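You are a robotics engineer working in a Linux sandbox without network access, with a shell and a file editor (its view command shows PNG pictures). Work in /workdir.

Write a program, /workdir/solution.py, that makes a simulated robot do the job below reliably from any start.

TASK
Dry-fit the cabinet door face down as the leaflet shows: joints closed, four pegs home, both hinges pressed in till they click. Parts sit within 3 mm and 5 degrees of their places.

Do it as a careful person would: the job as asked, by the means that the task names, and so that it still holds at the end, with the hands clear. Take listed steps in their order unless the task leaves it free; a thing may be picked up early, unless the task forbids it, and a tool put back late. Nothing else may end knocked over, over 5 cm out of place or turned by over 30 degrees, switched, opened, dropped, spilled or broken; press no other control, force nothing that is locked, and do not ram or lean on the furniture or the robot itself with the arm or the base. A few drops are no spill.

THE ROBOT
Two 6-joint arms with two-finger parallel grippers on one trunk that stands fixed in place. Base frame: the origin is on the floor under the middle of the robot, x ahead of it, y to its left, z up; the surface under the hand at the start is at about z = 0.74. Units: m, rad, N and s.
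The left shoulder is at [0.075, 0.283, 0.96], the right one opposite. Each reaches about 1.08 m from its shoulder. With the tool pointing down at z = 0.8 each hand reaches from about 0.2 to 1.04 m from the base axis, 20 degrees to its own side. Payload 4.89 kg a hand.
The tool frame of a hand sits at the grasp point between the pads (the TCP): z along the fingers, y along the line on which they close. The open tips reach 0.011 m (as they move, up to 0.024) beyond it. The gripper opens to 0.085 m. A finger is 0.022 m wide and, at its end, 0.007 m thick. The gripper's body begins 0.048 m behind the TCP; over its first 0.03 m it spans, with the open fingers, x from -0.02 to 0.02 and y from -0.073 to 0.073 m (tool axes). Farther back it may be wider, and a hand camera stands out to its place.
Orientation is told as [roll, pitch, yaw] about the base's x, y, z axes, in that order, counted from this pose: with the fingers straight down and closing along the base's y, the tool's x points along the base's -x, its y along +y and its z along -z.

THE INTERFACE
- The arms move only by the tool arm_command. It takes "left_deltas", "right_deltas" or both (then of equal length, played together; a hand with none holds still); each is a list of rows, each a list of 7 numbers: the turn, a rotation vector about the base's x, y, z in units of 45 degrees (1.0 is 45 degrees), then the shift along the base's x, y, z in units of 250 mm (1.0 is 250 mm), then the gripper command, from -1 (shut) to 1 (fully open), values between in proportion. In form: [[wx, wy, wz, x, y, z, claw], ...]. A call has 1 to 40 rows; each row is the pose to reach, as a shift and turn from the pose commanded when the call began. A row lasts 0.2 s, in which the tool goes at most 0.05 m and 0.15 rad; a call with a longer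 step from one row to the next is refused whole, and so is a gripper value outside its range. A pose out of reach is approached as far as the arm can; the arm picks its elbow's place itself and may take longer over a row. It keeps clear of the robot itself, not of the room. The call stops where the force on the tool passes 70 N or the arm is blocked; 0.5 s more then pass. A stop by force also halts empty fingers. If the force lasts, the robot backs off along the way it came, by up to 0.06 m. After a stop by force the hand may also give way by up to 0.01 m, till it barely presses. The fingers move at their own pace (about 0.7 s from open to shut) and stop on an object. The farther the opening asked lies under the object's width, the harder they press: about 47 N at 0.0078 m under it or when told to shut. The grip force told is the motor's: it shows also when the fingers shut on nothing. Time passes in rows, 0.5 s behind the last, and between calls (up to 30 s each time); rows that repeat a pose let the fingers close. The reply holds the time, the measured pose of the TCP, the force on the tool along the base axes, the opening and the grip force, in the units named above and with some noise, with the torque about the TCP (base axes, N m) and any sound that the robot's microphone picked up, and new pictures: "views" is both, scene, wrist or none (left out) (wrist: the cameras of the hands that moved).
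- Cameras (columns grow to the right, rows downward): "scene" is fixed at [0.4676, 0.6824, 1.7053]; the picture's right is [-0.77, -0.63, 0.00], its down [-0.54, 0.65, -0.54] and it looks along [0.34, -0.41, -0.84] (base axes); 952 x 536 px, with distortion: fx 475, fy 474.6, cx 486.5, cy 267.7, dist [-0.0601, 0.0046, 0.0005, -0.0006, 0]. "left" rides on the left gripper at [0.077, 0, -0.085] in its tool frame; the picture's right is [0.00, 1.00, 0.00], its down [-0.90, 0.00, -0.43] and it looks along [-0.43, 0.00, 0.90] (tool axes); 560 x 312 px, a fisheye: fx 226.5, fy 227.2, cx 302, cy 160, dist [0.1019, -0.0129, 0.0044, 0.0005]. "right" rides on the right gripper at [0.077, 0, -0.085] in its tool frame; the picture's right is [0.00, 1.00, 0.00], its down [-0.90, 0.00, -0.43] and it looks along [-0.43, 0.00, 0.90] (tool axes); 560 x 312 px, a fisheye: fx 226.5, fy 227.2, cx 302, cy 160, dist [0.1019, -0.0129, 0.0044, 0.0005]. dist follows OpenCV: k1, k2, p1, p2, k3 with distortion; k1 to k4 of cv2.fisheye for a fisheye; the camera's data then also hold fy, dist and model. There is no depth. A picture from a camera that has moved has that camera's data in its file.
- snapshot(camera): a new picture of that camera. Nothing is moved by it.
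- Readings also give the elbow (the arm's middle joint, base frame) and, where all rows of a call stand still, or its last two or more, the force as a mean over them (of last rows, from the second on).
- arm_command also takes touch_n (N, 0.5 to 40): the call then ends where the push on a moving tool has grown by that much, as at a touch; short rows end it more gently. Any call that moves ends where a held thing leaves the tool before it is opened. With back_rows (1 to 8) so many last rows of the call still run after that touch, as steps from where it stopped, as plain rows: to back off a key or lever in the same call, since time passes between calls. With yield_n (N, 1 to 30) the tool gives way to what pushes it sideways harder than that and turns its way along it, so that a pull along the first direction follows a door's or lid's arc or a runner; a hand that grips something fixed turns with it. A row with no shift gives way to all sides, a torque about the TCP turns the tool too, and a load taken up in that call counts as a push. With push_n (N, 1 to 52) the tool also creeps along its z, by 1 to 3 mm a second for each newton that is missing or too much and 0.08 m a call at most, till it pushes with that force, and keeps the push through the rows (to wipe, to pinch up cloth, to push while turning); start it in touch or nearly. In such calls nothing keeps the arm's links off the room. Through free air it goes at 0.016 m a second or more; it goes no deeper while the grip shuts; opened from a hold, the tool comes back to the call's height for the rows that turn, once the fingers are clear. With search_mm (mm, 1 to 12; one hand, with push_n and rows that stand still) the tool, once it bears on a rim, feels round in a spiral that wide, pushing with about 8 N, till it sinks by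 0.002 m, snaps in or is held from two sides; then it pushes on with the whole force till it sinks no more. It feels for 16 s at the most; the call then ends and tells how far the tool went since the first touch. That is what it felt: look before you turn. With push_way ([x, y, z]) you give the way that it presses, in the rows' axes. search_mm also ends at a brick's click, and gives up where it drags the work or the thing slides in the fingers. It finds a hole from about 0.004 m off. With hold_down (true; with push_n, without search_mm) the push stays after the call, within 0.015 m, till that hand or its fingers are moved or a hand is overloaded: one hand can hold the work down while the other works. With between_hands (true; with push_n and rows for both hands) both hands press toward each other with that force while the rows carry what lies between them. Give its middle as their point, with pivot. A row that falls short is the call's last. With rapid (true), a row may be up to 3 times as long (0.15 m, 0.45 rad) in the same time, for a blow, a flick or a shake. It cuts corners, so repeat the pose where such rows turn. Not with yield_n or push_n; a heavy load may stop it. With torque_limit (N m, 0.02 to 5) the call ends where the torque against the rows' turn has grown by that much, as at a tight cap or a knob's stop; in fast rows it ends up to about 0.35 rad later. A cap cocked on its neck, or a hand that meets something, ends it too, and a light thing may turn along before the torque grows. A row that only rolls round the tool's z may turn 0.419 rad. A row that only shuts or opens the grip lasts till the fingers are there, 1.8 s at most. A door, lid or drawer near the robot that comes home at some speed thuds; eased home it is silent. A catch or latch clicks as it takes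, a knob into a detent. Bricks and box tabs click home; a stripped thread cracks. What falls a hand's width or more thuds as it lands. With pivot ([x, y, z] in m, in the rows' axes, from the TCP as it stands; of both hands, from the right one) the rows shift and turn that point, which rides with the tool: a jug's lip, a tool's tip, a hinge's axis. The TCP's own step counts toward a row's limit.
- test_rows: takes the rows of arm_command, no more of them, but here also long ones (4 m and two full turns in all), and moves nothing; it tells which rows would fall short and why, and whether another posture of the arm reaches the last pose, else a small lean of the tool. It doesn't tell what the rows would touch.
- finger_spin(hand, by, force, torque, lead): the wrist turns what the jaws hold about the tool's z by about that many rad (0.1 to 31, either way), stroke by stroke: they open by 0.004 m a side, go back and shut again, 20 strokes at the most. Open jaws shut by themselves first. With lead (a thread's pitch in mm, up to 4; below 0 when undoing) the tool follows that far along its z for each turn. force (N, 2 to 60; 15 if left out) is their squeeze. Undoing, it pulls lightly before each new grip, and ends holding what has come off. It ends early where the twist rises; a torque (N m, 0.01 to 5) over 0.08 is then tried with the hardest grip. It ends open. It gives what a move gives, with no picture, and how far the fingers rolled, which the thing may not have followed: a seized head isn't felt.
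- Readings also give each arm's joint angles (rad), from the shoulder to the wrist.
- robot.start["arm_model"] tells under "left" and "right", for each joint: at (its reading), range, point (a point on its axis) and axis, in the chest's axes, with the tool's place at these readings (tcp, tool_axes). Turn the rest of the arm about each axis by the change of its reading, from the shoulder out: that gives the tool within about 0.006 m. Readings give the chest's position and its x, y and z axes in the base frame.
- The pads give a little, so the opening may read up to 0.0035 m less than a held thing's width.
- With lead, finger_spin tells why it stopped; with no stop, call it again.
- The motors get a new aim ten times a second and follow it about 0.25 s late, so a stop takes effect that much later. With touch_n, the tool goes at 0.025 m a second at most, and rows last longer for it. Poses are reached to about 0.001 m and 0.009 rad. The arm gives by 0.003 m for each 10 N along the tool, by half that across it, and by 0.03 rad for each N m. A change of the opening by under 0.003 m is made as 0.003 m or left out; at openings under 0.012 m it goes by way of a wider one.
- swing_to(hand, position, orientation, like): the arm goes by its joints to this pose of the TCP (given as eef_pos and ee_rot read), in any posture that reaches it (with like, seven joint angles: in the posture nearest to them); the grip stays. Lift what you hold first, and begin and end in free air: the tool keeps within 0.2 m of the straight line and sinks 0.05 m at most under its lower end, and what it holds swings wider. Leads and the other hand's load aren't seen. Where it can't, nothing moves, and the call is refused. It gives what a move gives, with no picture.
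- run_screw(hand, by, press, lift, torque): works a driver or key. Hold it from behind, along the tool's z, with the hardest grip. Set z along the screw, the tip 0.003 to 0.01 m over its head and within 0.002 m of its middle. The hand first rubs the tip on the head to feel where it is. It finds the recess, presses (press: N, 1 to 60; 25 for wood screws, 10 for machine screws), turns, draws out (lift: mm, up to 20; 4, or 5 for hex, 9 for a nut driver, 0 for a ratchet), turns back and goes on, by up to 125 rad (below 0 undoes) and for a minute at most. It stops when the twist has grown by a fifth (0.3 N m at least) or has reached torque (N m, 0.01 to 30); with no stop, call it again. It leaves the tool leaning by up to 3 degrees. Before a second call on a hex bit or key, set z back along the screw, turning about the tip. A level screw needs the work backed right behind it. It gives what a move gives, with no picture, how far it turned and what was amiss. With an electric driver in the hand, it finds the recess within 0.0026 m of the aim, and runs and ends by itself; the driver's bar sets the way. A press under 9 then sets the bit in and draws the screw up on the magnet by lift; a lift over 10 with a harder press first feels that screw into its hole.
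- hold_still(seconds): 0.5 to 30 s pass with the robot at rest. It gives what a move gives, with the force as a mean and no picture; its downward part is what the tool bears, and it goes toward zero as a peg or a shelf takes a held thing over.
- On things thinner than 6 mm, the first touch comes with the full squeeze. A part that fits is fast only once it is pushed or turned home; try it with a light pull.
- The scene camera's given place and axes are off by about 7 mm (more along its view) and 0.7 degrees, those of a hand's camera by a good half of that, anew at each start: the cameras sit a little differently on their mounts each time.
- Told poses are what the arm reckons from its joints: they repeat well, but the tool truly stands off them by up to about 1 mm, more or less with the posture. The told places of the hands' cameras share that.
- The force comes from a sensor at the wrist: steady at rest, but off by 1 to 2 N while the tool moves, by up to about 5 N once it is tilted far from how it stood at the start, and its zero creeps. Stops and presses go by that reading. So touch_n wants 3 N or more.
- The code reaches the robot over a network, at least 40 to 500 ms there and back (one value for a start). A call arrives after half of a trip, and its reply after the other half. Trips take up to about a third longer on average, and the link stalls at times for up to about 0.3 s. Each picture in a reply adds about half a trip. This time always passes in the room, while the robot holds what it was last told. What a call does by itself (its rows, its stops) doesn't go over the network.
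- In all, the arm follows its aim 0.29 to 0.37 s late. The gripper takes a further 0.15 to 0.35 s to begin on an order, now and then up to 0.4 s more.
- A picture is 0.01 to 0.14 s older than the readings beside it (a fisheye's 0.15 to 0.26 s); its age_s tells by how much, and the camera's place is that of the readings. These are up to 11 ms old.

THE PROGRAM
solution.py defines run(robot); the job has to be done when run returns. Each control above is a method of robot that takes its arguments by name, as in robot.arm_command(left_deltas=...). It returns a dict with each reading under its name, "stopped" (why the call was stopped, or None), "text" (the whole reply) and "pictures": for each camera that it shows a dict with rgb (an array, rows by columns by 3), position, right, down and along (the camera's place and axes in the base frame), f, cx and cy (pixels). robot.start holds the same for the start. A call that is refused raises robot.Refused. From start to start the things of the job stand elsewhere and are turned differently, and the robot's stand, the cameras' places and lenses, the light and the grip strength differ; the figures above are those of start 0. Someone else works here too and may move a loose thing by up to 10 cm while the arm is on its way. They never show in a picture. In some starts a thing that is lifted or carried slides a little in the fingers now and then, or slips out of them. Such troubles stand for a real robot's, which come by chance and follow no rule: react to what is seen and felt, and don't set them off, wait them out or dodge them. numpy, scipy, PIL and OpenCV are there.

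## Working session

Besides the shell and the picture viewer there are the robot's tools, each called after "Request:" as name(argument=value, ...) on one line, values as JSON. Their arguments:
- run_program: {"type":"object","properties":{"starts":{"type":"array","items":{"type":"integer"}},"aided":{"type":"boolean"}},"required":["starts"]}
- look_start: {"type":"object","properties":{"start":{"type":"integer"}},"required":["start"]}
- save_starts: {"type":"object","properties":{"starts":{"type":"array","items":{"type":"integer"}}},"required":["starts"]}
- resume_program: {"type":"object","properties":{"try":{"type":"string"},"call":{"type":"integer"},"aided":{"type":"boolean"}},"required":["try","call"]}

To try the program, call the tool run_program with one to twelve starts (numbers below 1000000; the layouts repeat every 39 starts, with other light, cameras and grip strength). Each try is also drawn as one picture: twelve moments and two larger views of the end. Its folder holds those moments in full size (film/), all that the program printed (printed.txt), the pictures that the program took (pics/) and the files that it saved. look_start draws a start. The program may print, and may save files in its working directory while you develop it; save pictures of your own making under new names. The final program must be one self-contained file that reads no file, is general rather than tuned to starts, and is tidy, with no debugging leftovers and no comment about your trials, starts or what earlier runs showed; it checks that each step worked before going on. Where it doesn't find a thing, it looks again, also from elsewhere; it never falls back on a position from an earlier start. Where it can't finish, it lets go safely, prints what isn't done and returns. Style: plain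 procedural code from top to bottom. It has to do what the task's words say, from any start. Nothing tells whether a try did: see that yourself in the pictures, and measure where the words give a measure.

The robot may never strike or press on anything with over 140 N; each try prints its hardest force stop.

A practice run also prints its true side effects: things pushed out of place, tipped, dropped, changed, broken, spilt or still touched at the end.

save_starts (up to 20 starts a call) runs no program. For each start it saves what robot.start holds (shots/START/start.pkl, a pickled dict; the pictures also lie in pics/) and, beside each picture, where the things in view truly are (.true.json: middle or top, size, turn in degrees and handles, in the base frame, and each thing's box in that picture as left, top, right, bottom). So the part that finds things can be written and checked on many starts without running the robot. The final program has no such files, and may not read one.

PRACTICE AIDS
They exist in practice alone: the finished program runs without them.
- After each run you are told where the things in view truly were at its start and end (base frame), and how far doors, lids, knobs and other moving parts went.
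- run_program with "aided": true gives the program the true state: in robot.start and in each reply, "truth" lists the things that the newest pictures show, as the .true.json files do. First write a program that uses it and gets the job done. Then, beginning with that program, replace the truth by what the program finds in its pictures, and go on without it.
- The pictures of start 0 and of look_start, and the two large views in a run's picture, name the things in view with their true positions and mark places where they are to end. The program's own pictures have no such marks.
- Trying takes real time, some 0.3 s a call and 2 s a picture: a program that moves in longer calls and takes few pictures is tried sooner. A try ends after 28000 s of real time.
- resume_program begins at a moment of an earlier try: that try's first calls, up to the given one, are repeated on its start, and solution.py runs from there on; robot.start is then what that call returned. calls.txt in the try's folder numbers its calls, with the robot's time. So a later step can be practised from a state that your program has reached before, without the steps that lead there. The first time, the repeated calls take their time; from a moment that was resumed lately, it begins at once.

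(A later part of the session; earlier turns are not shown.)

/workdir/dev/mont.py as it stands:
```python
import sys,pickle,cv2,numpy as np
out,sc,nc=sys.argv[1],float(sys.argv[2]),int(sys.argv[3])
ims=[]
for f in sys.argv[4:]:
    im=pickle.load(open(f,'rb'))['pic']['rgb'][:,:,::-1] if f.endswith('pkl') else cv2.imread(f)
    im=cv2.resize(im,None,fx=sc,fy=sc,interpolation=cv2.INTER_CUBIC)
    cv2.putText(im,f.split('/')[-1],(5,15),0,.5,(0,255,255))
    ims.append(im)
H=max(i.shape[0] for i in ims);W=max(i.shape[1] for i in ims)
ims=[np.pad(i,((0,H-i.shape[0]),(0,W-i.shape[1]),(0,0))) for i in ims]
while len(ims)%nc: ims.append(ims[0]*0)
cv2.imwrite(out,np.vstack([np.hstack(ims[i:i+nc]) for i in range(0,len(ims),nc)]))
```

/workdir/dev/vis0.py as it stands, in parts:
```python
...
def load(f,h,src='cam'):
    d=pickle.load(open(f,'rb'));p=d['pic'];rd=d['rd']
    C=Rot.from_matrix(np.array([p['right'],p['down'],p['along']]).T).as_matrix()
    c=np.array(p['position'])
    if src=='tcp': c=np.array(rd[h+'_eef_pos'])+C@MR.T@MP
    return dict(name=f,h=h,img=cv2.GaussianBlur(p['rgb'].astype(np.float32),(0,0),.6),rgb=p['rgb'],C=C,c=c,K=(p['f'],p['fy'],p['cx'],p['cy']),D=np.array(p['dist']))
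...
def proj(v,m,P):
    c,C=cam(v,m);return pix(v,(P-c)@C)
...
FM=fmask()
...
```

Request:
run_program(starts=[0,4,10,12,13,21,24,30,36,38,22,33], aided=true)

```text
start 0: the program ran to its end; ended at 144 s after 82 calls; force stops 0; side effects: none; picture: runs/007_start0/film.png
truly, at the start (base frame, m): plain stile middle [0.942, -0.221, 0.758], turned 178.0 degrees; grooved rail middle [0.696, 0.017, 0.758], turned 64.0 degrees; grooved rail middle [0.724, -0.22, 0.758], turned 4.0 degrees; beadboard plank middle [0.735, 0.395, 0.755], turned 0.0 degrees; beadboard plank middle [0.735, 0.48, 0.755], turned 0.0 degrees; beadboard plank middle [0.714, 0.612, 0.755], turned -170.0 degrees; walnut peg middle [0.9, -0.02, 0.769], turned -90.0 degrees; walnut peg middle [0.9, -0.06, 0.769], turned -90.0 degrees; walnut peg middle [0.9, -0.1, 0.769], turned -90.0 degrees; walnut peg middle [0.9, -0.14, 0.769], turned -90.0 degrees; cup hinge middle [0.894, 0.635, 0.756], turned -89.0 degrees; cup hinge middle [0.772, 0.303, 0.761], turned -171.0 degrees; door parts board middle [0.775, 0.18, 0.751], turned -90.0 degrees
truly, at the end (base frame, m): plain stile middle [0.942, -0.221, 0.758], turned 178.0 degrees; grooved rail middle [0.696, 0.017, 0.758], turned 64.0 degrees; grooved rail middle [0.724, -0.22, 0.758], turned 4.0 degrees; beadboard plank middle [0.735, 0.395, 0.755], turned 0.0 degrees; beadboard plank middle [0.735, 0.48, 0.755], turned 0.0 degrees; beadboard plank middle [0.714, 0.612, 0.755], turned -170.0 degrees; walnut peg middle [0.9, -0.02, 0.769], turned -90.0 degrees; walnut peg middle [0.9, -0.06, 0.769], turned -90.0 degrees; walnut peg middle [0.9, -0.1, 0.769], turned -90.0 degrees; walnut peg middle [0.9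, -0.14, 0.769], turned -90.0 degrees; cup hinge middle [0.894, 0.635, 0.756], turned -89.0 degrees; cup hinge middle [0.772, 0.303, 0.761], turned -171.0 degrees; cabinet door leaflet middle [1.065, 0.18, 0.873], turned -90.0 degrees; hinge stile middle [0.9, 0.18, 0.758], turned -90.0 degrees; door parts board middle [0.775, 0.18, 0.751], turned -90.0 degrees

start 4: the program ran to its end; ended at 134 s after 82 calls; force stops 0; side effects: none; picture: runs/007_start4/film.png
truly, at the start (base frame, m): plain stile middle [0.759, -0.161, 0.758], turned 173.0 degrees; grooved rail middle [0.634, 0.188, 0.758], turned 161.0 degrees; grooved rail middle [0.735, -0.07, 0.758], turned 90.0 degrees; beadboard plank middle [0.828, 0.19, 0.755], turned -93.0 degrees; beadboard plank middle [0.715, 0.501, 0.755], turned 20.0 degrees; beadboard plank middle [0.72, 0.66, 0.755], turned 167.0 degrees; walnut peg middle [0.9, 0.03, 0.769], turned -90.0 degrees; walnut peg middle [0.9, -0.01, 0.769], turned -90.0 degrees; walnut peg middle [0.9, -0.05, 0.769], turned -90.0 degrees; walnut peg middle [0.9, -0.09, 0.769], turned -90.0 degrees; cup hinge middle [0.81, 0.363, 0.761], turned 88.0 degrees; cup hinge middle [0.713, 0.347, 0.761], turned -41.0 degrees; door parts board middle [0.775, 0.23, 0.751], turned -90.0 degrees
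truly, at the end (base frame, m): plain stile middle [0.759, -0.161, 0.758], turned 173.0 degrees; grooved rail middle [0.634, 0.188, 0.758], turned 161.0 degrees; grooved rail middle [0.735, -0.07, 0.758], turned 90.0 degrees; beadboard plank middle [0.828, 0.19, 0.755], turned -93.0 degrees; beadboard plank middle [0.715, 0.501, 0.755], turned 20.0 degrees; beadboard plank middle [0.72, 0.66, 0.755], turned 167.0 degrees; walnut peg middle [0.9, 0.03, 0.769], turned -90.0 degrees; walnut peg middle [0.9, -0.01, 0.769], turned -90.0 degrees; walnut peg middle [0.9, -0.05, 0.769], turned -90.0 degrees; walnut peg middle [0.9, -0.09, 0.769], turned -90.0 degrees; cup hinge middle [0.81, 0.363, 0.761], turned 88.0 degrees; cup hinge middle [0.713, 0.347, 0.761], turned -41.0 degrees; door parts board middle [0.775, 0.23, 0.751], turned -90.0 degrees; hinge stile middle [0.9, 0.23, 0.758], turned -90.0 degrees

start 10: the program ran to its end; ended at 144 s after 82 calls; force stops 0; side effects: none; picture: runs/007_start10/film.png
truly, at the start (base frame, m): plain stile middle [0.838, -0.307, 0.758], turned -177.0 degrees; grooved rail middle [0.653, 0.055, 0.758], turned -29.0 degrees; grooved rail middle [0.735, -0.22, 0.758], turned 90.0 degrees; beadboard plank middle [0.735, 0.295, 0.755], turned 0.0 degrees; beadboard plank middle [0.735, 0.38, 0.755], turned 0.0 degrees; beadboard plank middle [0.735, 0.465, 0.755], turned 0.0 degrees; walnut peg middle [0.9, -0.12, 0.769], turned -90.0 degrees; walnut peg middle [0.9, -0.16, 0.769], turned -90.0 degrees; walnut peg middle [0.9, -0.2, 0.769], turned -90.0 degrees; walnut peg middle [0.9, -0.24, 0.769], turned -90.0 degrees; cup hinge middle [0.901, 0.32, 0.788], turned -90.0 degrees; cup hinge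 middle [0.774, 0.216, 0.761], turned -30.0 degrees; door parts board middle [0.775, 0.08, 0.751], turned -90.0 degrees
truly, at the end (base frame, m): plain stile middle [0.838, -0.307, 0.758], turned -177.0 degrees; grooved rail middle [0.653, 0.055, 0.758], turned -29.0 degrees; grooved rail middle [0.735, -0.22, 0.758], turned 90.0 degrees; beadboard plank middle [0.735, 0.295, 0.755], turned 0.0 degrees; beadboard plank middle [0.735, 0.38, 0.755], turned 0.0 degrees; beadboard plank middle [0.735, 0.465, 0.755], turned 0.0 degrees; walnut peg middle [0.9, -0.12, 0.769], turned -90.0 degrees; walnut peg middle [0.9, -0.16, 0.769], turned -90.0 degrees; walnut peg middle [0.9, -0.2, 0.769], turned -90.0 degrees; walnut peg middle [0.9, -0.24, 0.769], turned -90.0 degrees; cup hinge middle [0.901, 0.32, 0.788], turned -90.0 degrees; cup hinge middle [0.774, 0.216, 0.761], turned -30.0 degrees; door parts board middle [0.775, 0.08, 0.751], turned -90.0 degrees; hinge stile middle [0.9, 0.08, 0.758], turned -90.0 degrees

start 12: the program ran to its end; ended at 152 s after 82 calls; force stops 0; side effects: none; picture: runs/007_start12/film.png
truly, at the start (base frame, m): plain stile middle [0.714, -0.266, 0.758], turned 35.0 degrees; grooved rail middle [0.687, 0.043, 0.758], turned -25.0 degrees; grooved rail middle [0.735, -0.12, 0.758], turned 90.0 degrees; beadboard plank middle [0.726, 0.299, 0.755], turned 80.0 degrees; beadboard plank middle [0.942, 0.441, 0.755], turned -176.0 degrees; beadboard plank middle [0.785, 0.547, 0.755], turned 168.0 degrees; walnut peg middle [0.9, -0.02, 0.769], turned -90.0 degrees; walnut peg middle [0.9, -0.06, 0.769], turned -90.0 degrees; walnut peg middle [0.9, -0.1, 0.769], turned -90.0 degrees; walnut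 peg middle [0.9, -0.14, 0.769], turned -90.0 degrees; cup hinge middle [0.648, 0.327, 0.761], turned 104.0 degrees; cup hinge middle [0.835, 0.289, 0.763], turned 93.0 degrees; door parts board middle [0.775, 0.18, 0.751], turned -90.0 degrees
truly, at the end (base frame, m): plain stile middle [0.714, -0.266, 0.758], turned 35.0 degrees; grooved rail middle [0.687, 0.043, 0.758], turned -25.0 degrees; grooved rail middle [0.735, -0.12, 0.758], turned 90.0 degrees; beadboard plank middle [0.726, 0.299, 0.755], turned 80.0 degrees; beadboard plank middle [0.942, 0.441, 0.755], turned -176.0 degrees; beadboard plank middle [0.785, 0.547, 0.755], turned 168.0 degrees; walnut peg middle [0.9, -0.02, 0.769], turned -90.0 degrees; walnut peg middle [0.9, -0.06, 0.769], turned -90.0 degrees; walnut peg middle [0.9, -0.1, 0.769], turned -90.0 degrees; walnut peg middle [0.9, -0.14, 0.769], turned -90.0 degrees; cup hinge middle [0.648, 0.327, 0.761], turned 104.0 degrees; cup hinge middle [0.835, 0.289, 0.763], turned 93.0 degrees

start 13: the program ran to its end; ended at 151 s after 82 calls; force stops 0; side effects: none; picture: runs/007_start13/film.png
truly, at the start (base frame, m): plain stile middle [0.825, -0.355, 0.758], turned 0.0 degrees; grooved rail middle [0.744, -0.219, 0.758], turned 65.0 degrees; grooved rail middle [0.727, -0.104, 0.758], turned 90.0 degrees; beadboard plank middle [0.767, 0.196, 0.755], turned 10.0 degrees; beadboard plank middle [0.785, 0.33, 0.755], turned 0.0 degrees; beadboard plank middle [0.814, 0.484, 0.754], turned 119.0 degrees; walnut peg middle [0.95, -0.17, 0.769], turned -90.0 degrees; walnut peg middle [0.95, -0.21, 0.769], turned -90.0 degrees; walnut peg middle [0.95, -0.25, 0.769], turned -90.0 degrees; walnut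 peg middle [0.95, -0.29, 0.769], turned -90.0 degrees; cup hinge middle [0.696, 0.04, 0.761], turned -151.0 degrees; cup hinge middle [0.948, 0.245, 0.761], turned 115.0 degrees; door parts board middle [0.825, 0.03, 0.751], turned -90.0 degrees
truly, at the end (base frame, m): plain stile middle [0.825, -0.355, 0.758], turned 0.0 degrees; grooved rail middle [0.744, -0.219, 0.758], turned 65.0 degrees; grooved rail middle [0.727, -0.104, 0.758], turned 90.0 degrees; beadboard plank middle [0.767, 0.196, 0.755], turned 10.0 degrees; beadboard plank middle [0.785, 0.33, 0.755], turned 0.0 degrees; beadboard plank middle [0.814, 0.484, 0.754], turned 119.0 degrees; walnut peg middle [0.95, -0.17, 0.769], turned -90.0 degrees; walnut peg middle [0.95, -0.21, 0.769], turned -90.0 degrees; walnut peg middle [0.95, -0.25, 0.769], turned -90.0 degrees; walnut peg middle [0.95, -0.29, 0.769], turned -90.0 degrees; cup hinge middle [0.696, 0.04, 0.761], turned -151.0 degrees; cup hinge middle [0.948, 0.245, 0.761], turned 115.0 degrees; door parts board middle [0.825, 0.03, 0.751], turned -90.0 degrees; hinge stile middle [0.95, 0.03, 0.758], turned -90.0 degrees

start 21: the program ran to its end; ended at 137 s after 82 calls; force stops 0; side effects: none; picture: runs/007_start21/film.png
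truly, at the start (base frame, m): plain stile middle [0.777, -0.319, 0.756], turned 180.0 degrees; grooved rail middle [0.787, -0.046, 0.758], turned 177.0 degrees; grooved rail middle [0.649, 0.091, 0.758], turned 8.0 degrees; beadboard plank middle [0.735, 0.345, 0.755], turned 0.0 degrees; beadboard plank middle [0.735, 0.43, 0.755], turned 0.0 degrees; beadboard plank middle [0.794, 0.579, 0.754], turned 16.0 degrees; walnut peg middle [0.9, -0.07, 0.769], turned -90.0 degrees; walnut peg middle [0.9, -0.11, 0.769], turned -90.0 degrees; walnut peg middle [0.9, -0.15, 0.769], turned -90.0 degrees; walnut peg middle [0.9, -0.19, 0.769], turned -90.0 degrees; cup hinge middle [0.905, 0.326, 0.761], turned -31.0 degrees; cup hinge middle [0.94, 0.526, 0.756], turned -116.0 degrees; door parts board middle [0.775, 0.13, 0.751], turned -90.0 degrees
truly, at the end (base frame, m): plain stile middle [0.777, -0.319, 0.756], turned 180.0 degrees; grooved rail middle [0.787, -0.046, 0.758], turned 177.0 degrees; grooved rail middle [0.649, 0.091, 0.758], turned 8.0 degrees; beadboard plank middle [0.735, 0.345, 0.755], turned 0.0 degrees; beadboard plank middle [0.735, 0.43, 0.755], turned 0.0 degrees; beadboard plank middle [0.794, 0.579, 0.754], turned 16.0 degrees; walnut peg middle [0.9, -0.07, 0.769], turned -90.0 degrees; walnut peg middle [0.9, -0.11, 0.769], turned -90.0 degrees; walnut peg middle [0.9, -0.15, 0.769], turned -90.0 degrees; walnut peg middle [0.9, -0.19, 0.769], turned -90.0 degrees; cup hinge middle [0.905, 0.326, 0.761], turned -31.0 degrees; cup hinge middle [0.94, 0.526, 0.756], turned -116.0 degrees

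start 24: the program ran to its end; ended at 134 s after 82 calls; force stops 0; side effects: none; picture: runs/007_start24/film.png
truly, at the start (base frame, m): plain stile middle [0.718, -0.264, 0.758], turned -82.0 degrees; grooved rail middle [0.73, -0.008, 0.758], turned 83.0 degrees; grooved rail middle [0.653, 0.203, 0.758], turned -135.0 degrees; beadboard plank middle [0.735, 0.395, 0.755], turned 0.0 degrees; beadboard plank middle [0.735, 0.48, 0.755], turned 0.0 degrees; beadboard plank middle [0.735, 0.565, 0.755], turned 0.0 degrees; walnut peg middle [0.9, -0.02, 0.769], turned -90.0 degrees; walnut peg middle [0.9, -0.06, 0.769], turned -90.0 degrees; walnut peg middle [0.9, -0.1, 0.769], turned -90.0 degrees; walnut peg middle [0.9, -0.14, 0.769], turned -90.0 degrees; cup hinge middle [0.943, 0.608, 0.757], turned -177.0 degrees; cup hinge middle [0.737, 0.323, 0.761], turned 53.0 degrees; door parts board middle [0.775, 0.18, 0.751], turned -90.0 degrees; hinge stile middle [0.9, 0.18, 0.758], turned -90.0 degrees
truly, at the end (base frame, m): plain stile middle [0.718, -0.264, 0.758], turned -82.0 degrees; grooved rail middle [0.73, -0.008, 0.758], turned 83.0 degrees; grooved rail middle [0.653, 0.203, 0.758], turned -135.0 degrees; beadboard plank middle [0.735, 0.395, 0.755], turned 0.0 degrees; beadboard plank middle [0.735, 0.48, 0.755], turned 0.0 degrees; beadboard plank middle [0.735, 0.565, 0.755], turned 0.0 degrees; walnut peg middle [0.9, -0.02, 0.769], turned -90.0 degrees; walnut peg middle [0.9, -0.06, 0.769], turned -90.0 degrees; walnut peg middle [0.9, -0.1, 0.769], turned -90.0 degrees; walnut peg middle [0.9, -0.14, 0.769], turned -90.0 degrees; cup hinge middle [0.943, 0.608, 0.757], turned -177.0 degrees; cup hinge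 middle [0.737, 0.323, 0.761], turned 53.0 degrees

start 30: the program ran to its end; ended at 152 s after 82 calls; force stops 0; side effects: none; picture: runs/007_start30/film.png
truly, at the start (base frame, m): plain stile middle [0.874, -0.223, 0.756], turned 0.0 degrees; grooved rail middle [0.737, 0.114, 0.758], turned -49.0 degrees; grooved rail middle [0.735, -0.07, 0.758], turned 90.0 degrees; beadboard plank middle [0.741, 0.354, 0.755], turned -53.0 degrees; beadboard plank middle [0.735, 0.53, 0.755], turned 0.0 degrees; beadboard plank middle [0.735, 0.615, 0.755], turned 0.0 degrees; walnut peg middle [0.9, 0.03, 0.769], turned -90.0 degrees; walnut peg middle [0.9, -0.01, 0.769], turned -90.0 degrees; walnut peg middle [0.9, -0.05, 0.769], turned -90.0 degrees; walnut peg middle [0.9, -0.09, 0.769], turned -90.0 degrees; cup hinge middle [0.911, 0.554, 0.761], turned 110.0 degrees; cup hinge middle [0.933, 0.66, 0.757], turned -177.0 degrees; door parts board middle [0.775, 0.23, 0.751], turned -90.0 degrees
truly, at the end (base frame, m): plain stile middle [0.874, -0.223, 0.756], turned 0.0 degrees; grooved rail middle [0.737, 0.114, 0.758], turned -49.0 degrees; grooved rail middle [0.735, -0.07, 0.758], turned 90.0 degrees; beadboard plank middle [0.741, 0.354, 0.755], turned -53.0 degrees; beadboard plank middle [0.735, 0.53, 0.755], turned 0.0 degrees; beadboard plank middle [0.735, 0.615, 0.755], turned 0.0 degrees; walnut peg middle [0.9, 0.03, 0.769], turned -90.0 degrees; walnut peg middle [0.9, -0.01, 0.769], turned -90.0 degrees; walnut peg middle [0.9, -0.05, 0.769], turned -90.0 degrees; walnut peg middle [0.9, -0.09, 0.769], turned -90.0 degrees; cup hinge middle [0.911, 0.554, 0.761], turned 110.0 degrees; cup hinge middle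 [0.933, 0.66, 0.757], turned -177.0 degrees; mailer leaflet middle [0.955, -0.235, 0.508], turned 0.0 degrees

start 36: the program ran to its end; ended at 136 s after 82 calls; force stops 0; side effects: none; picture: runs/007_start36/film.png
truly, at the start (base frame, m): plain stile middle [0.825, -0.355, 0.758], turned 0.0 degrees; grooved rail middle [0.697, -0.107, 0.758], turned -7.0 degrees; grooved rail middle [0.785, -0.27, 0.758], turned 90.0 degrees; beadboard plank middle [0.785, 0.245, 0.755], turned 0.0 degrees; beadboard plank middle [0.785, 0.33, 0.755], turned 0.0 degrees; beadboard plank middle [0.785, 0.415, 0.755], turned 0.0 degrees; walnut peg middle [0.95, -0.17, 0.769], turned -90.0 degrees; walnut peg middle [0.95, -0.21, 0.769], turned -90.0 degrees; walnut peg middle [0.95, -0.25, 0.769], turned -90.0 degrees; walnut peg middle [0.95, -0.29, 0.769], turned -90.0 degrees; cup hinge middle [0.877, 0.162, 0.761], turned -91.0 degrees; cup hinge middle [0.768, 0.183, 0.766], turned 166.0 degrees; door parts board middle [0.825, 0.03, 0.751], turned -90.0 degrees; hinge stile middle [0.95, 0.03, 0.758], turned -90.0 degrees
truly, at the end (base frame, m): plain stile middle [0.825, -0.355, 0.758], turned 0.0 degrees; grooved rail middle [0.697, -0.107, 0.758], turned -7.0 degrees; grooved rail middle [0.785, -0.27, 0.758], turned 90.0 degrees; beadboard plank middle [0.785, 0.245, 0.755], turned 0.0 degrees; beadboard plank middle [0.785, 0.33, 0.755], turned 0.0 degrees; beadboard plank middle [0.785, 0.415, 0.755], turned 0.0 degrees; walnut peg middle [0.95, -0.17, 0.769], turned -90.0 degrees; walnut peg middle [0.95, -0.21, 0.769], turned -90.0 degrees; walnut peg middle [0.95, -0.25, 0.769], turned -90.0 degrees; walnut peg middle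 [0.95, -0.29, 0.769], turned -90.0 degrees; cup hinge middle [0.877, 0.162, 0.761], turned -91.0 degrees; cup hinge middle [0.768, 0.183, 0.766], turned 166.0 degrees; door parts board middle [0.825, 0.03, 0.751], turned -90.0 degrees; hinge stile middle [0.95, 0.03, 0.758], turned -90.0 degrees

start 38: the program ran to its end; ended at 137 s after 82 calls; force stops 0; side effects: none; picture: runs/007_start38/film.png
truly, at the start (base frame, m): plain stile middle [0.747, -0.273, 0.758], turned -10.0 degrees; grooved rail middle [0.686, -0.05, 0.758], turned -60.0 degrees; grooved rail middle [0.735, -0.17, 0.758], turned 90.0 degrees; beadboard plank middle [0.728, 0.315, 0.755], turned -14.0 degrees; beadboard plank middle [0.735, 0.43, 0.755], turned 0.0 degrees; beadboard plank middle [0.777, 0.581, 0.754], turned -71.0 degrees; walnut peg middle [0.9, -0.07, 0.769], turned -90.0 degrees; walnut peg middle [0.9, -0.11, 0.769], turned -90.0 degrees; walnut peg middle [0.9, -0.15, 0.769], turned -90.0 degrees; walnut peg middle [0.9, -0.19, 0.769], turned -90.0 degrees; cup hinge middle [0.834, 0.02, 0.764], turned 75.0 degrees; cup hinge middle [0.9, 0.569, 0.757], turned 129.0 degrees; door parts board middle [0.775, 0.13, 0.751], turned -90.0 degrees
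truly, at the end (base frame, m): plain stile middle [0.747, -0.273, 0.758], turned -10.0 degrees; grooved rail middle [0.686, -0.05, 0.758], turned -60.0 degrees; grooved rail middle [0.735, -0.17, 0.758], turned 90.0 degrees; beadboard plank middle [0.728, 0.315, 0.755], turned -14.0 degrees; beadboard plank middle [0.735, 0.43, 0.755], turned 0.0 degrees; beadboard plank middle [0.777, 0.581, 0.754], turned -71.0 degrees; walnut peg middle [0.9, -0.07, 0.769], turned -90.0 degrees; walnut peg middle [0.9, -0.11, 0.769], turned -90.0 degrees; walnut peg middle [0.9, -0.15, 0.769], turned -90.0 degrees; walnut peg middle [0.9, -0.19, 0.769], turned -90.0 degrees; cup hinge middle [0.834, 0.02, 0.764], turned 75.0 degrees; cup hinge middle [0.9, 0.569, 0.757], turned 129.0 degrees; door parts board middle [0.775, 0.13, 0.751], turned -90.0 degrees; hinge stile middle [0.9, 0.13, 0.758], turned -90.0 degrees

start 22: the program ran to its end; ended at 141 s after 82 calls; force stops 0; side effects: none; picture: runs/007_start22/film.png
truly, at the start (base frame, m): plain stile middle [0.936, -0.261, 0.758], turned 178.0 degrees; grooved rail middle [0.718, 0.003, 0.758], turned 151.0 degrees; grooved rail middle [0.768, -0.18, 0.758], turned -95.0 degrees; beadboard plank middle [0.735, 0.345, 0.755], turned 0.0 degrees; beadboard plank middle [0.738, 0.44, 0.755], turned 176.0 degrees; beadboard plank middle [0.909, 0.553, 0.755], turned -17.0 degrees; walnut peg middle [0.9, -0.07, 0.769], turned -90.0 degrees; walnut peg middle [0.9, -0.11, 0.769], turned -90.0 degrees; walnut peg middle [0.9, -0.15, 0.769], turned -90.0 degrees; walnut peg middle [0.9, -0.19, 0.769], turned -90.0 degrees; cup hinge middle [0.743, 0.243, 0.761], turned 7.0 degrees; cup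 hinge middle [0.804, 0.265, 0.761], turned -85.0 degrees; door parts board middle [0.775, 0.13, 0.751], turned -90.0 degrees
truly, at the end (base frame, m): plain stile middle [0.936, -0.261, 0.758], turned 178.0 degrees; grooved rail middle [0.718, 0.003, 0.758], turned 151.0 degrees; grooved rail middle [0.768, -0.18, 0.758], turned -95.0 degrees; beadboard plank middle [0.735, 0.345, 0.755], turned 0.0 degrees; beadboard plank middle [0.738, 0.44, 0.755], turned 176.0 degrees; beadboard plank middle [0.909, 0.553, 0.755], turned -17.0 degrees; walnut peg middle [0.9, -0.07, 0.769], turned -90.0 degrees; walnut peg middle [0.9, -0.11, 0.769], turned -90.0 degrees; walnut peg middle [0.9, -0.15, 0.769], turned -90.0 degrees; walnut peg middle [0.9, -0.19, 0.769], turned -90.0 degrees; cup hinge middle [0.743, 0.243, 0.761], turned 7.0 degrees; cup hinge middle [0.804, 0.265, 0.761], turned -85.0 degrees; cabinet door leaflet middle [1.065, 0.13, 0.873], turned -90.0 degrees; hinge stile middle [0.9, 0.13, 0.758], turned -90.0 degrees; door parts board middle [0.775, 0.13, 0.751], turned -90.0 degrees

start 33: the program ran to its end; ended at 134 s after 82 calls; force stops 0; side effects: none; picture: runs/007_start33/film.png
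truly, at the start (base frame, m): plain stile middle [0.821, -0.289, 0.758], turned 19.0 degrees; grooved rail middle [0.645, 0.157, 0.758], turned 169.0 degrees; grooved rail middle [0.739, -0.018, 0.758], turned 106.0 degrees; beadboard plank middle [0.781, 0.344, 0.755], turned 167.0 degrees; beadboard plank middle [0.735, 0.43, 0.755], turned 0.0 degrees; beadboard plank middle [0.686, 0.567, 0.755], turned 156.0 degrees; walnut peg middle [0.9, -0.07, 0.769], turned -90.0 degrees; walnut peg middle [0.9, -0.11, 0.769], turned -90.0 degrees; walnut peg middle [0.9, -0.15, 0.769], turned -90.0 degrees; walnut peg middle [0.9, -0.19, 0.769], turned -90.0 degrees; cup hinge middle [0.95, 0.381, 0.756], turned -76.0 degrees; cup hinge middle [0.817, 0.224, 0.761], turned -7.0 degrees; door parts board middle [0.775, 0.13, 0.751], turned -90.0 degrees; hinge stile middle [0.9, 0.13, 0.758], turned -90.0 degrees
truly, at the end (base frame, m): plain stile middle [0.821, -0.289, 0.758], turned 19.0 degrees; grooved rail middle [0.645, 0.157, 0.758], turned 169.0 degrees; grooved rail middle [0.739, -0.018, 0.758], turned 106.0 degrees; beadboard plank middle [0.781, 0.344, 0.755], turned 167.0 degrees; beadboard plank middle [0.735, 0.43, 0.755], turned 0.0 degrees; beadboard plank middle [0.686, 0.567, 0.755], turned 156.0 degrees; walnut peg middle [0.9, -0.07, 0.769], turned -90.0 degrees; walnut peg middle [0.9, -0.11, 0.769], turned -90.0 degrees; walnut peg middle [0.9, -0.15, 0.769], turned -90.0 degrees; walnut peg middle [0.9, -0.19, 0.769], turned -90.0 degrees; cup hinge middle [0.95, 0.381, 0.756], turned -76.0 degrees; cup hinge middle [0.817, 0.224, 0.761], turned -7.0 degrees; door parts board middle [0.775, 0.13, 0.751], turned -90.0 degrees; hinge stile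 middle [0.9, 0.13, 0.758], turned -90.0 degrees
```

```bash
cd /workdir; cat runs/007_start*/printed.txt | head; r=runs/007_start21; python3 dev/mont.py /tmp/a.png 1 3 $r/s*.pkl; python3 dev/mont.py /tmp/b.png 1 3 runs/007_start{0,4,10,12,13,21,24,30,36,38,22,33}/s01.pkl
```

```text
(no output)
```

View /tmp/a.png

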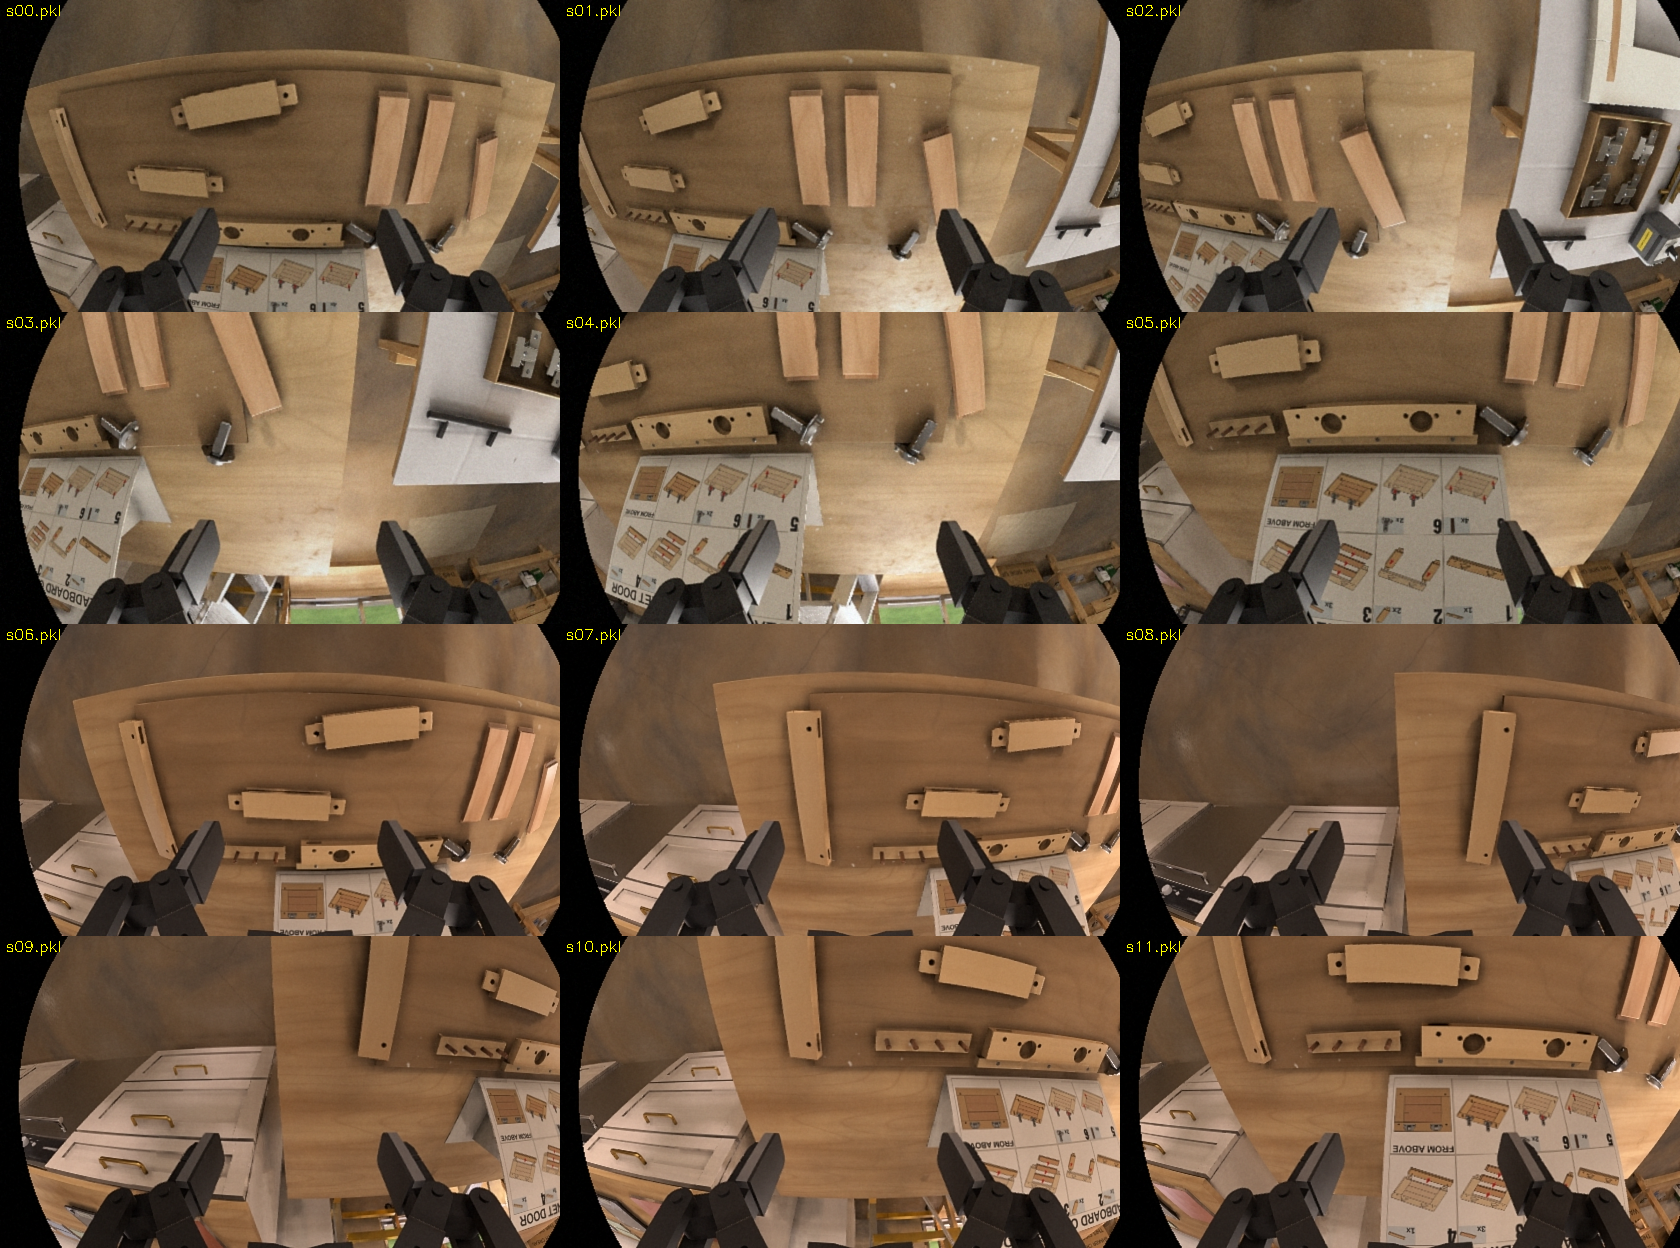

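View /tmp/b.png

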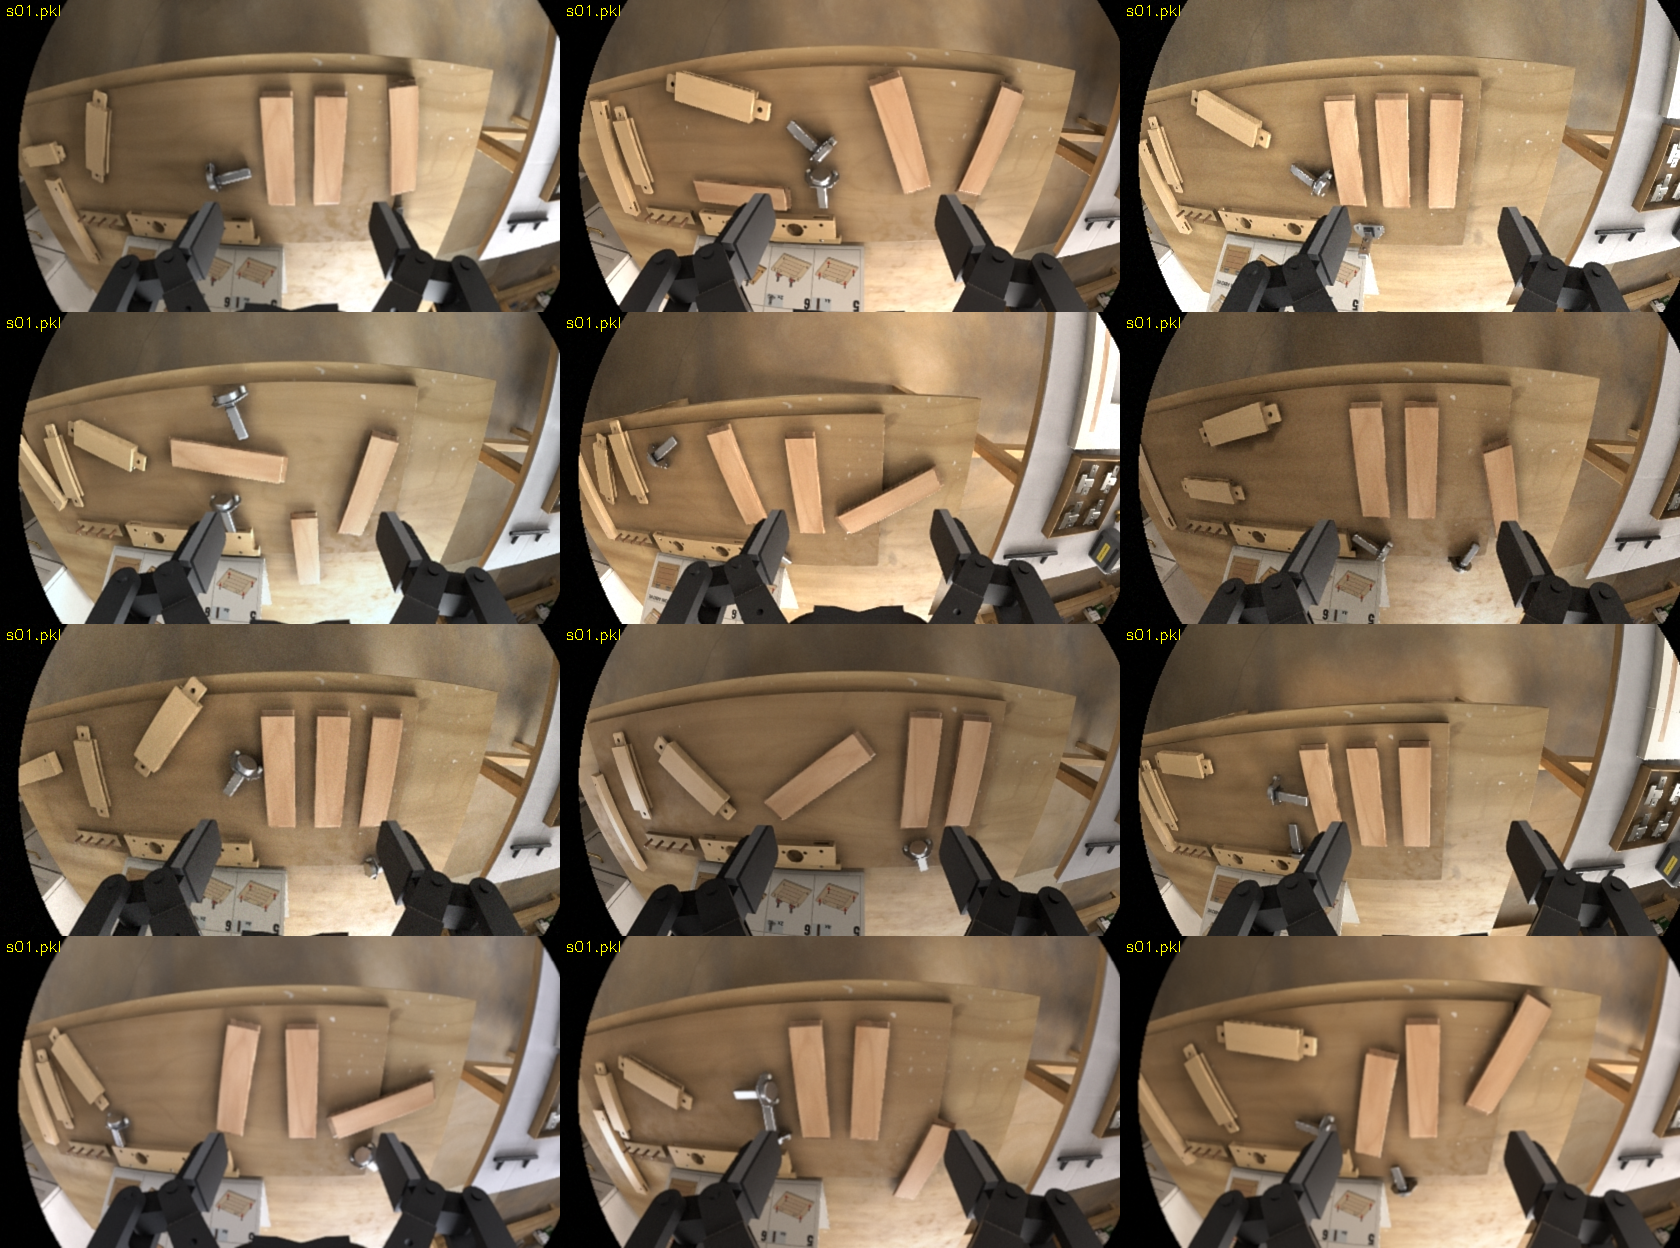

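```bash
cd /workdir; cat > dev/mos.py <<'EOF'
import sys,glob;sys.path.insert(0,'dev')
from vis0 import *
def ld(f):
    d=pickle.load(open(f,'rb'));return load(f,d['h'])
def mosaic(vs,z,res=.002):
    gx,gy=np.meshgrid(np.arange(1.2,.52,-res),np.arange(.9,-.65,-res),indexing='ij')
    P=np.stack([gx,gy,gx*0+z],-1);A=0;Wt=1e-9
    FMd=cv2.distanceTransform(FM,cv2.DIST_L2,3)
    for v in vs:
        u=proj(v,np.zeros(6),P).astype(np.float32)
        im=cv2.remap(v['img'],u[...,0],u[...,1],cv2.INTER_LINEAR)
        m=np.clip(cv2.remap(FMd,u[...,0],u[...,1],cv2.INTER_LINEAR)/10-.5,0,1)
        d=np.linalg.norm(P-v['c'],axis=2);w=m*(.35/d)**12
        A=A+im*w[...,None];Wt=Wt+w
    return (A/Wt[...,None]).clip(0,255).astype(np.uint8)
ims=[]
for s in (0,4,10,12,13,21,24,30,36,38,22,33):
    vs=[ld(f) for f in sorted(glob.glob(f'runs/007_start{s}/s[0-9]*.pkl'))]
    ims.append(mosaic(vs,.765)[:,:,::-1])
cv2.imwrite('/tmp/a.png',np.vstack([np.hstack(ims[i:i+2]) for i in range(0,8,2)]))
EOF
python3 dev/mos.py
```

```text
(no output)
```

View /tmp/a.png

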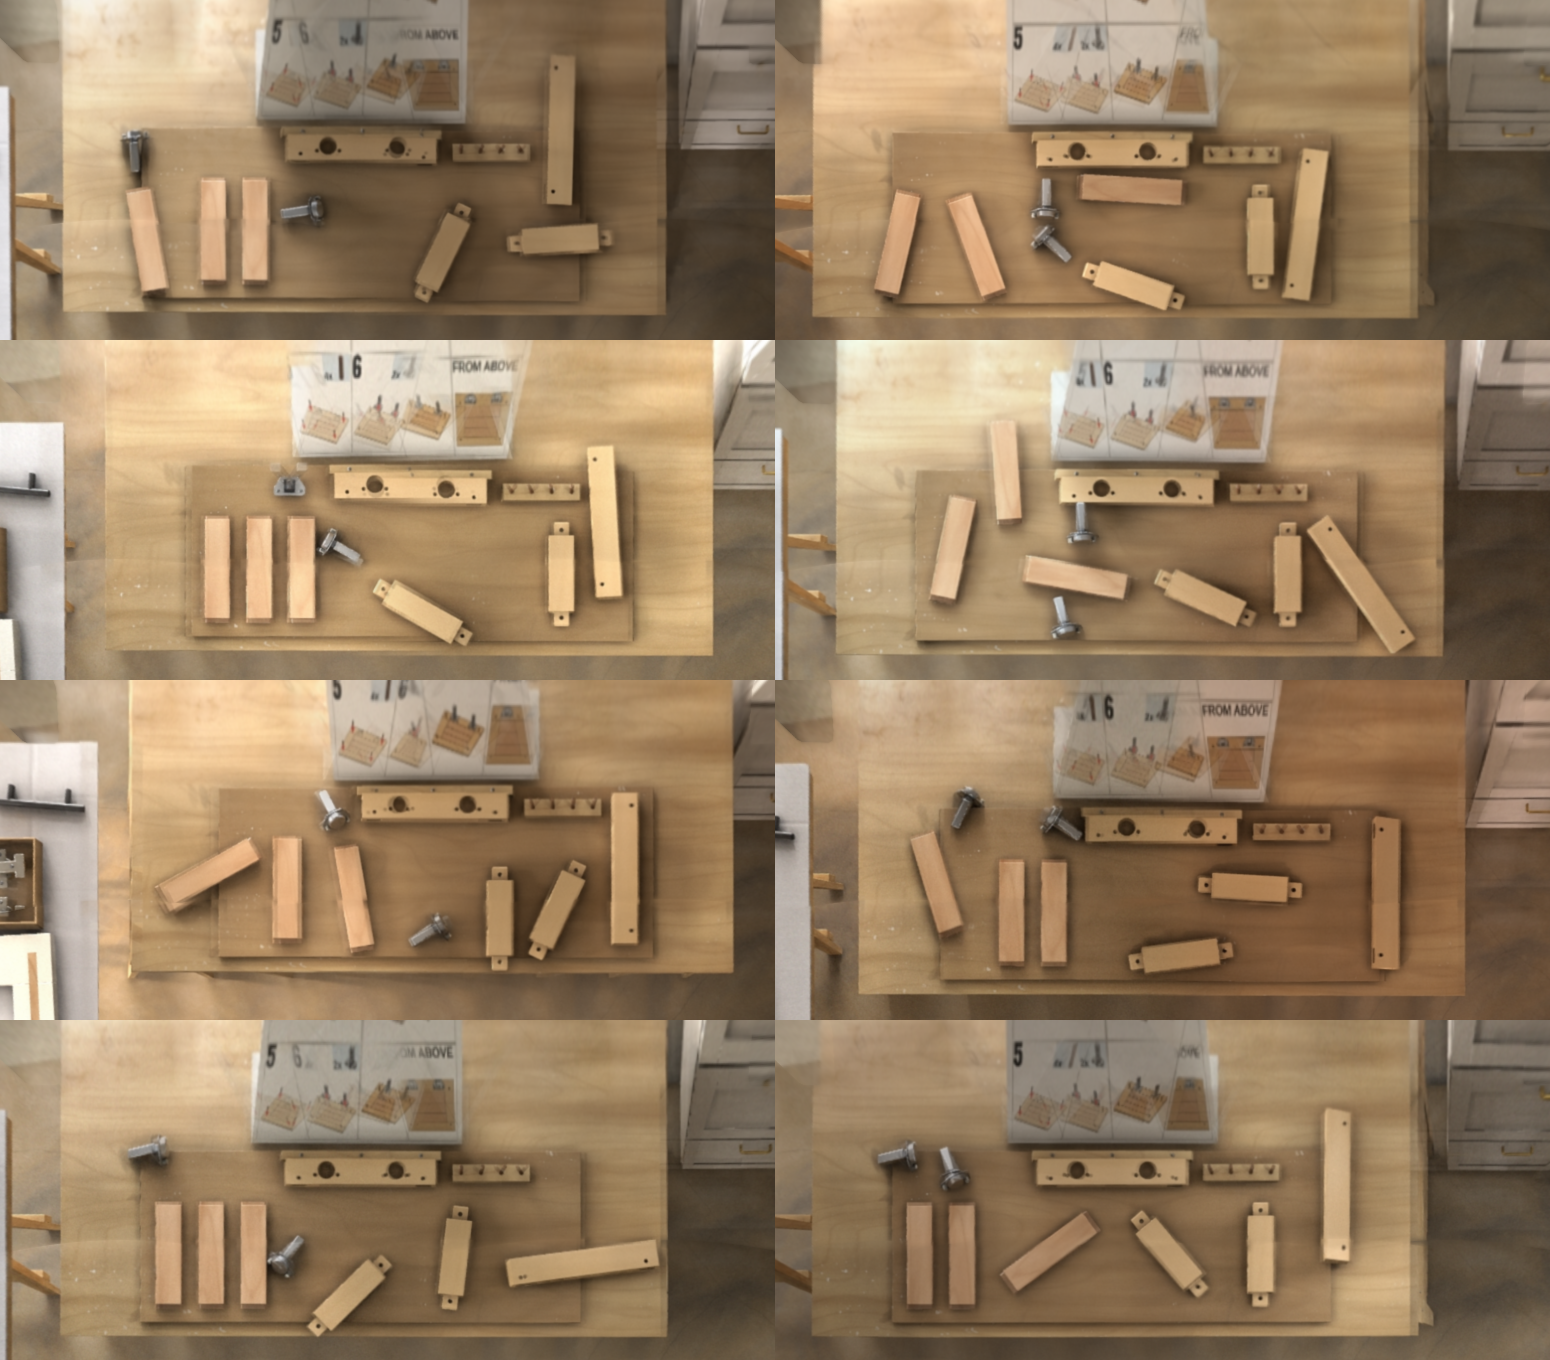

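```bash
cd /workdir; cat > dev/crop.py <<'EOF'
import sys,glob;sys.path.insert(0,'dev')
from vis0 import *
def ld(f):
    d=pickle.load(open(f,'rb'));v=load(f,d['h']);v['truth']=d['truth'];return v
ims=[]
for s in (0,4,10,12,13,21,24,30,36,38,22,33):
    for f in sorted(glob.glob(f'runs/007_start{s}/p*hinge*.pkl')):
        v=ld(f)
        us=[proj(v,np.zeros(6),np.array(t['centre'])) for t in v['truth'] if t['name']=='cup hinge']
        u=min(us,key=lambda u:np.hypot(u[0]-302,u[1]-120))
        im=cv2.getRectSubPix(v['rgb'],(110,110),tuple(u))[:,:,::-1]
        ims.append(cv2.resize(im,None,fx=2.2,fy=2.2,interpolation=cv2.INTER_CUBIC))
cv2.imwrite('/tmp/a.png',np.vstack([np.hstack(ims[i:i+8]) for i in range(0,48,8)]))
EOF
python3 dev/crop.py; cat dev/geo3.py | head -60; python3 dev/mont.py /tmp/b.png 1.7 2 runs/003_start2/hinge{0,1,2,3}.pkl runs/005_start2/up{0,1}.pkl
```

```text
from vis0 import *
D='/workdir/runs/003_start2/'
m=pickle.load(open('/tmp/par.pkl','rb'))['left']
views=[load(D+f+'.pkl','left') for f in 'hinge0 hinge1 hinge2 hinge3 hinge4 hinge5'.split()]
R=Rot.from_euler('xyz',[104,0,113],degrees=True).as_matrix()
print(R)
c0=np.array([.753,.266,.761])
def build(p):
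    g=p['g'];E=[]
    # arm top face (y=g0), half width g1, z from g2 to g3
    for s in(-1,1):
        E+=[line([s*g[1],g[0],g[2]+.003],[s*g[1],g[0],g[3]-.003],Y,Y),line([s*g[1],g[4],g[2]+.003],[s*g[1],g[4],g[3]-.003],s*X,s*X)]
    E+=[line([-g[1],g[0],g[3]],[g[1],g[0],g[3]],Y,Y,6),line([-g[1],g[0],g[2]],[g[1],g[0],g[2]],Y,Y,6)]
    E+=[circ([0,g[5],g[6]],g[7],40,-Z)]
    E=np.vstack(E);q=p['pose'];R=Rot.from_euler('xyz',q[3:]).as_matrix()
    return np.hstack([E[:,:3]@R.T+q[:3],E[:,3:6]@R.T,E[:,6:9]@R.T,E[:,9:12]@R.T])
par=dict(left=m,pose=[*c0,np.radians(104),0,np.radians(113)],g=[.007,.0085,-.018,.039,-.005,0,-.039,.017])
par=solve(par,dict(g=list(range(8))),build,views,[8,6,4,3,2]);print(par)
ims=[]
for v in views:
    u=proj(v,m,c0);im=draw(v,m,build(par),5);x,y=(u*5).astype(int);ims.append(im[y-300:y+300,x-330:x+330])
cv2.imwrite('/tmp/a.png',np.vstack([np.hstack(ims[i:i+3]) for i in(0,3)]))
```

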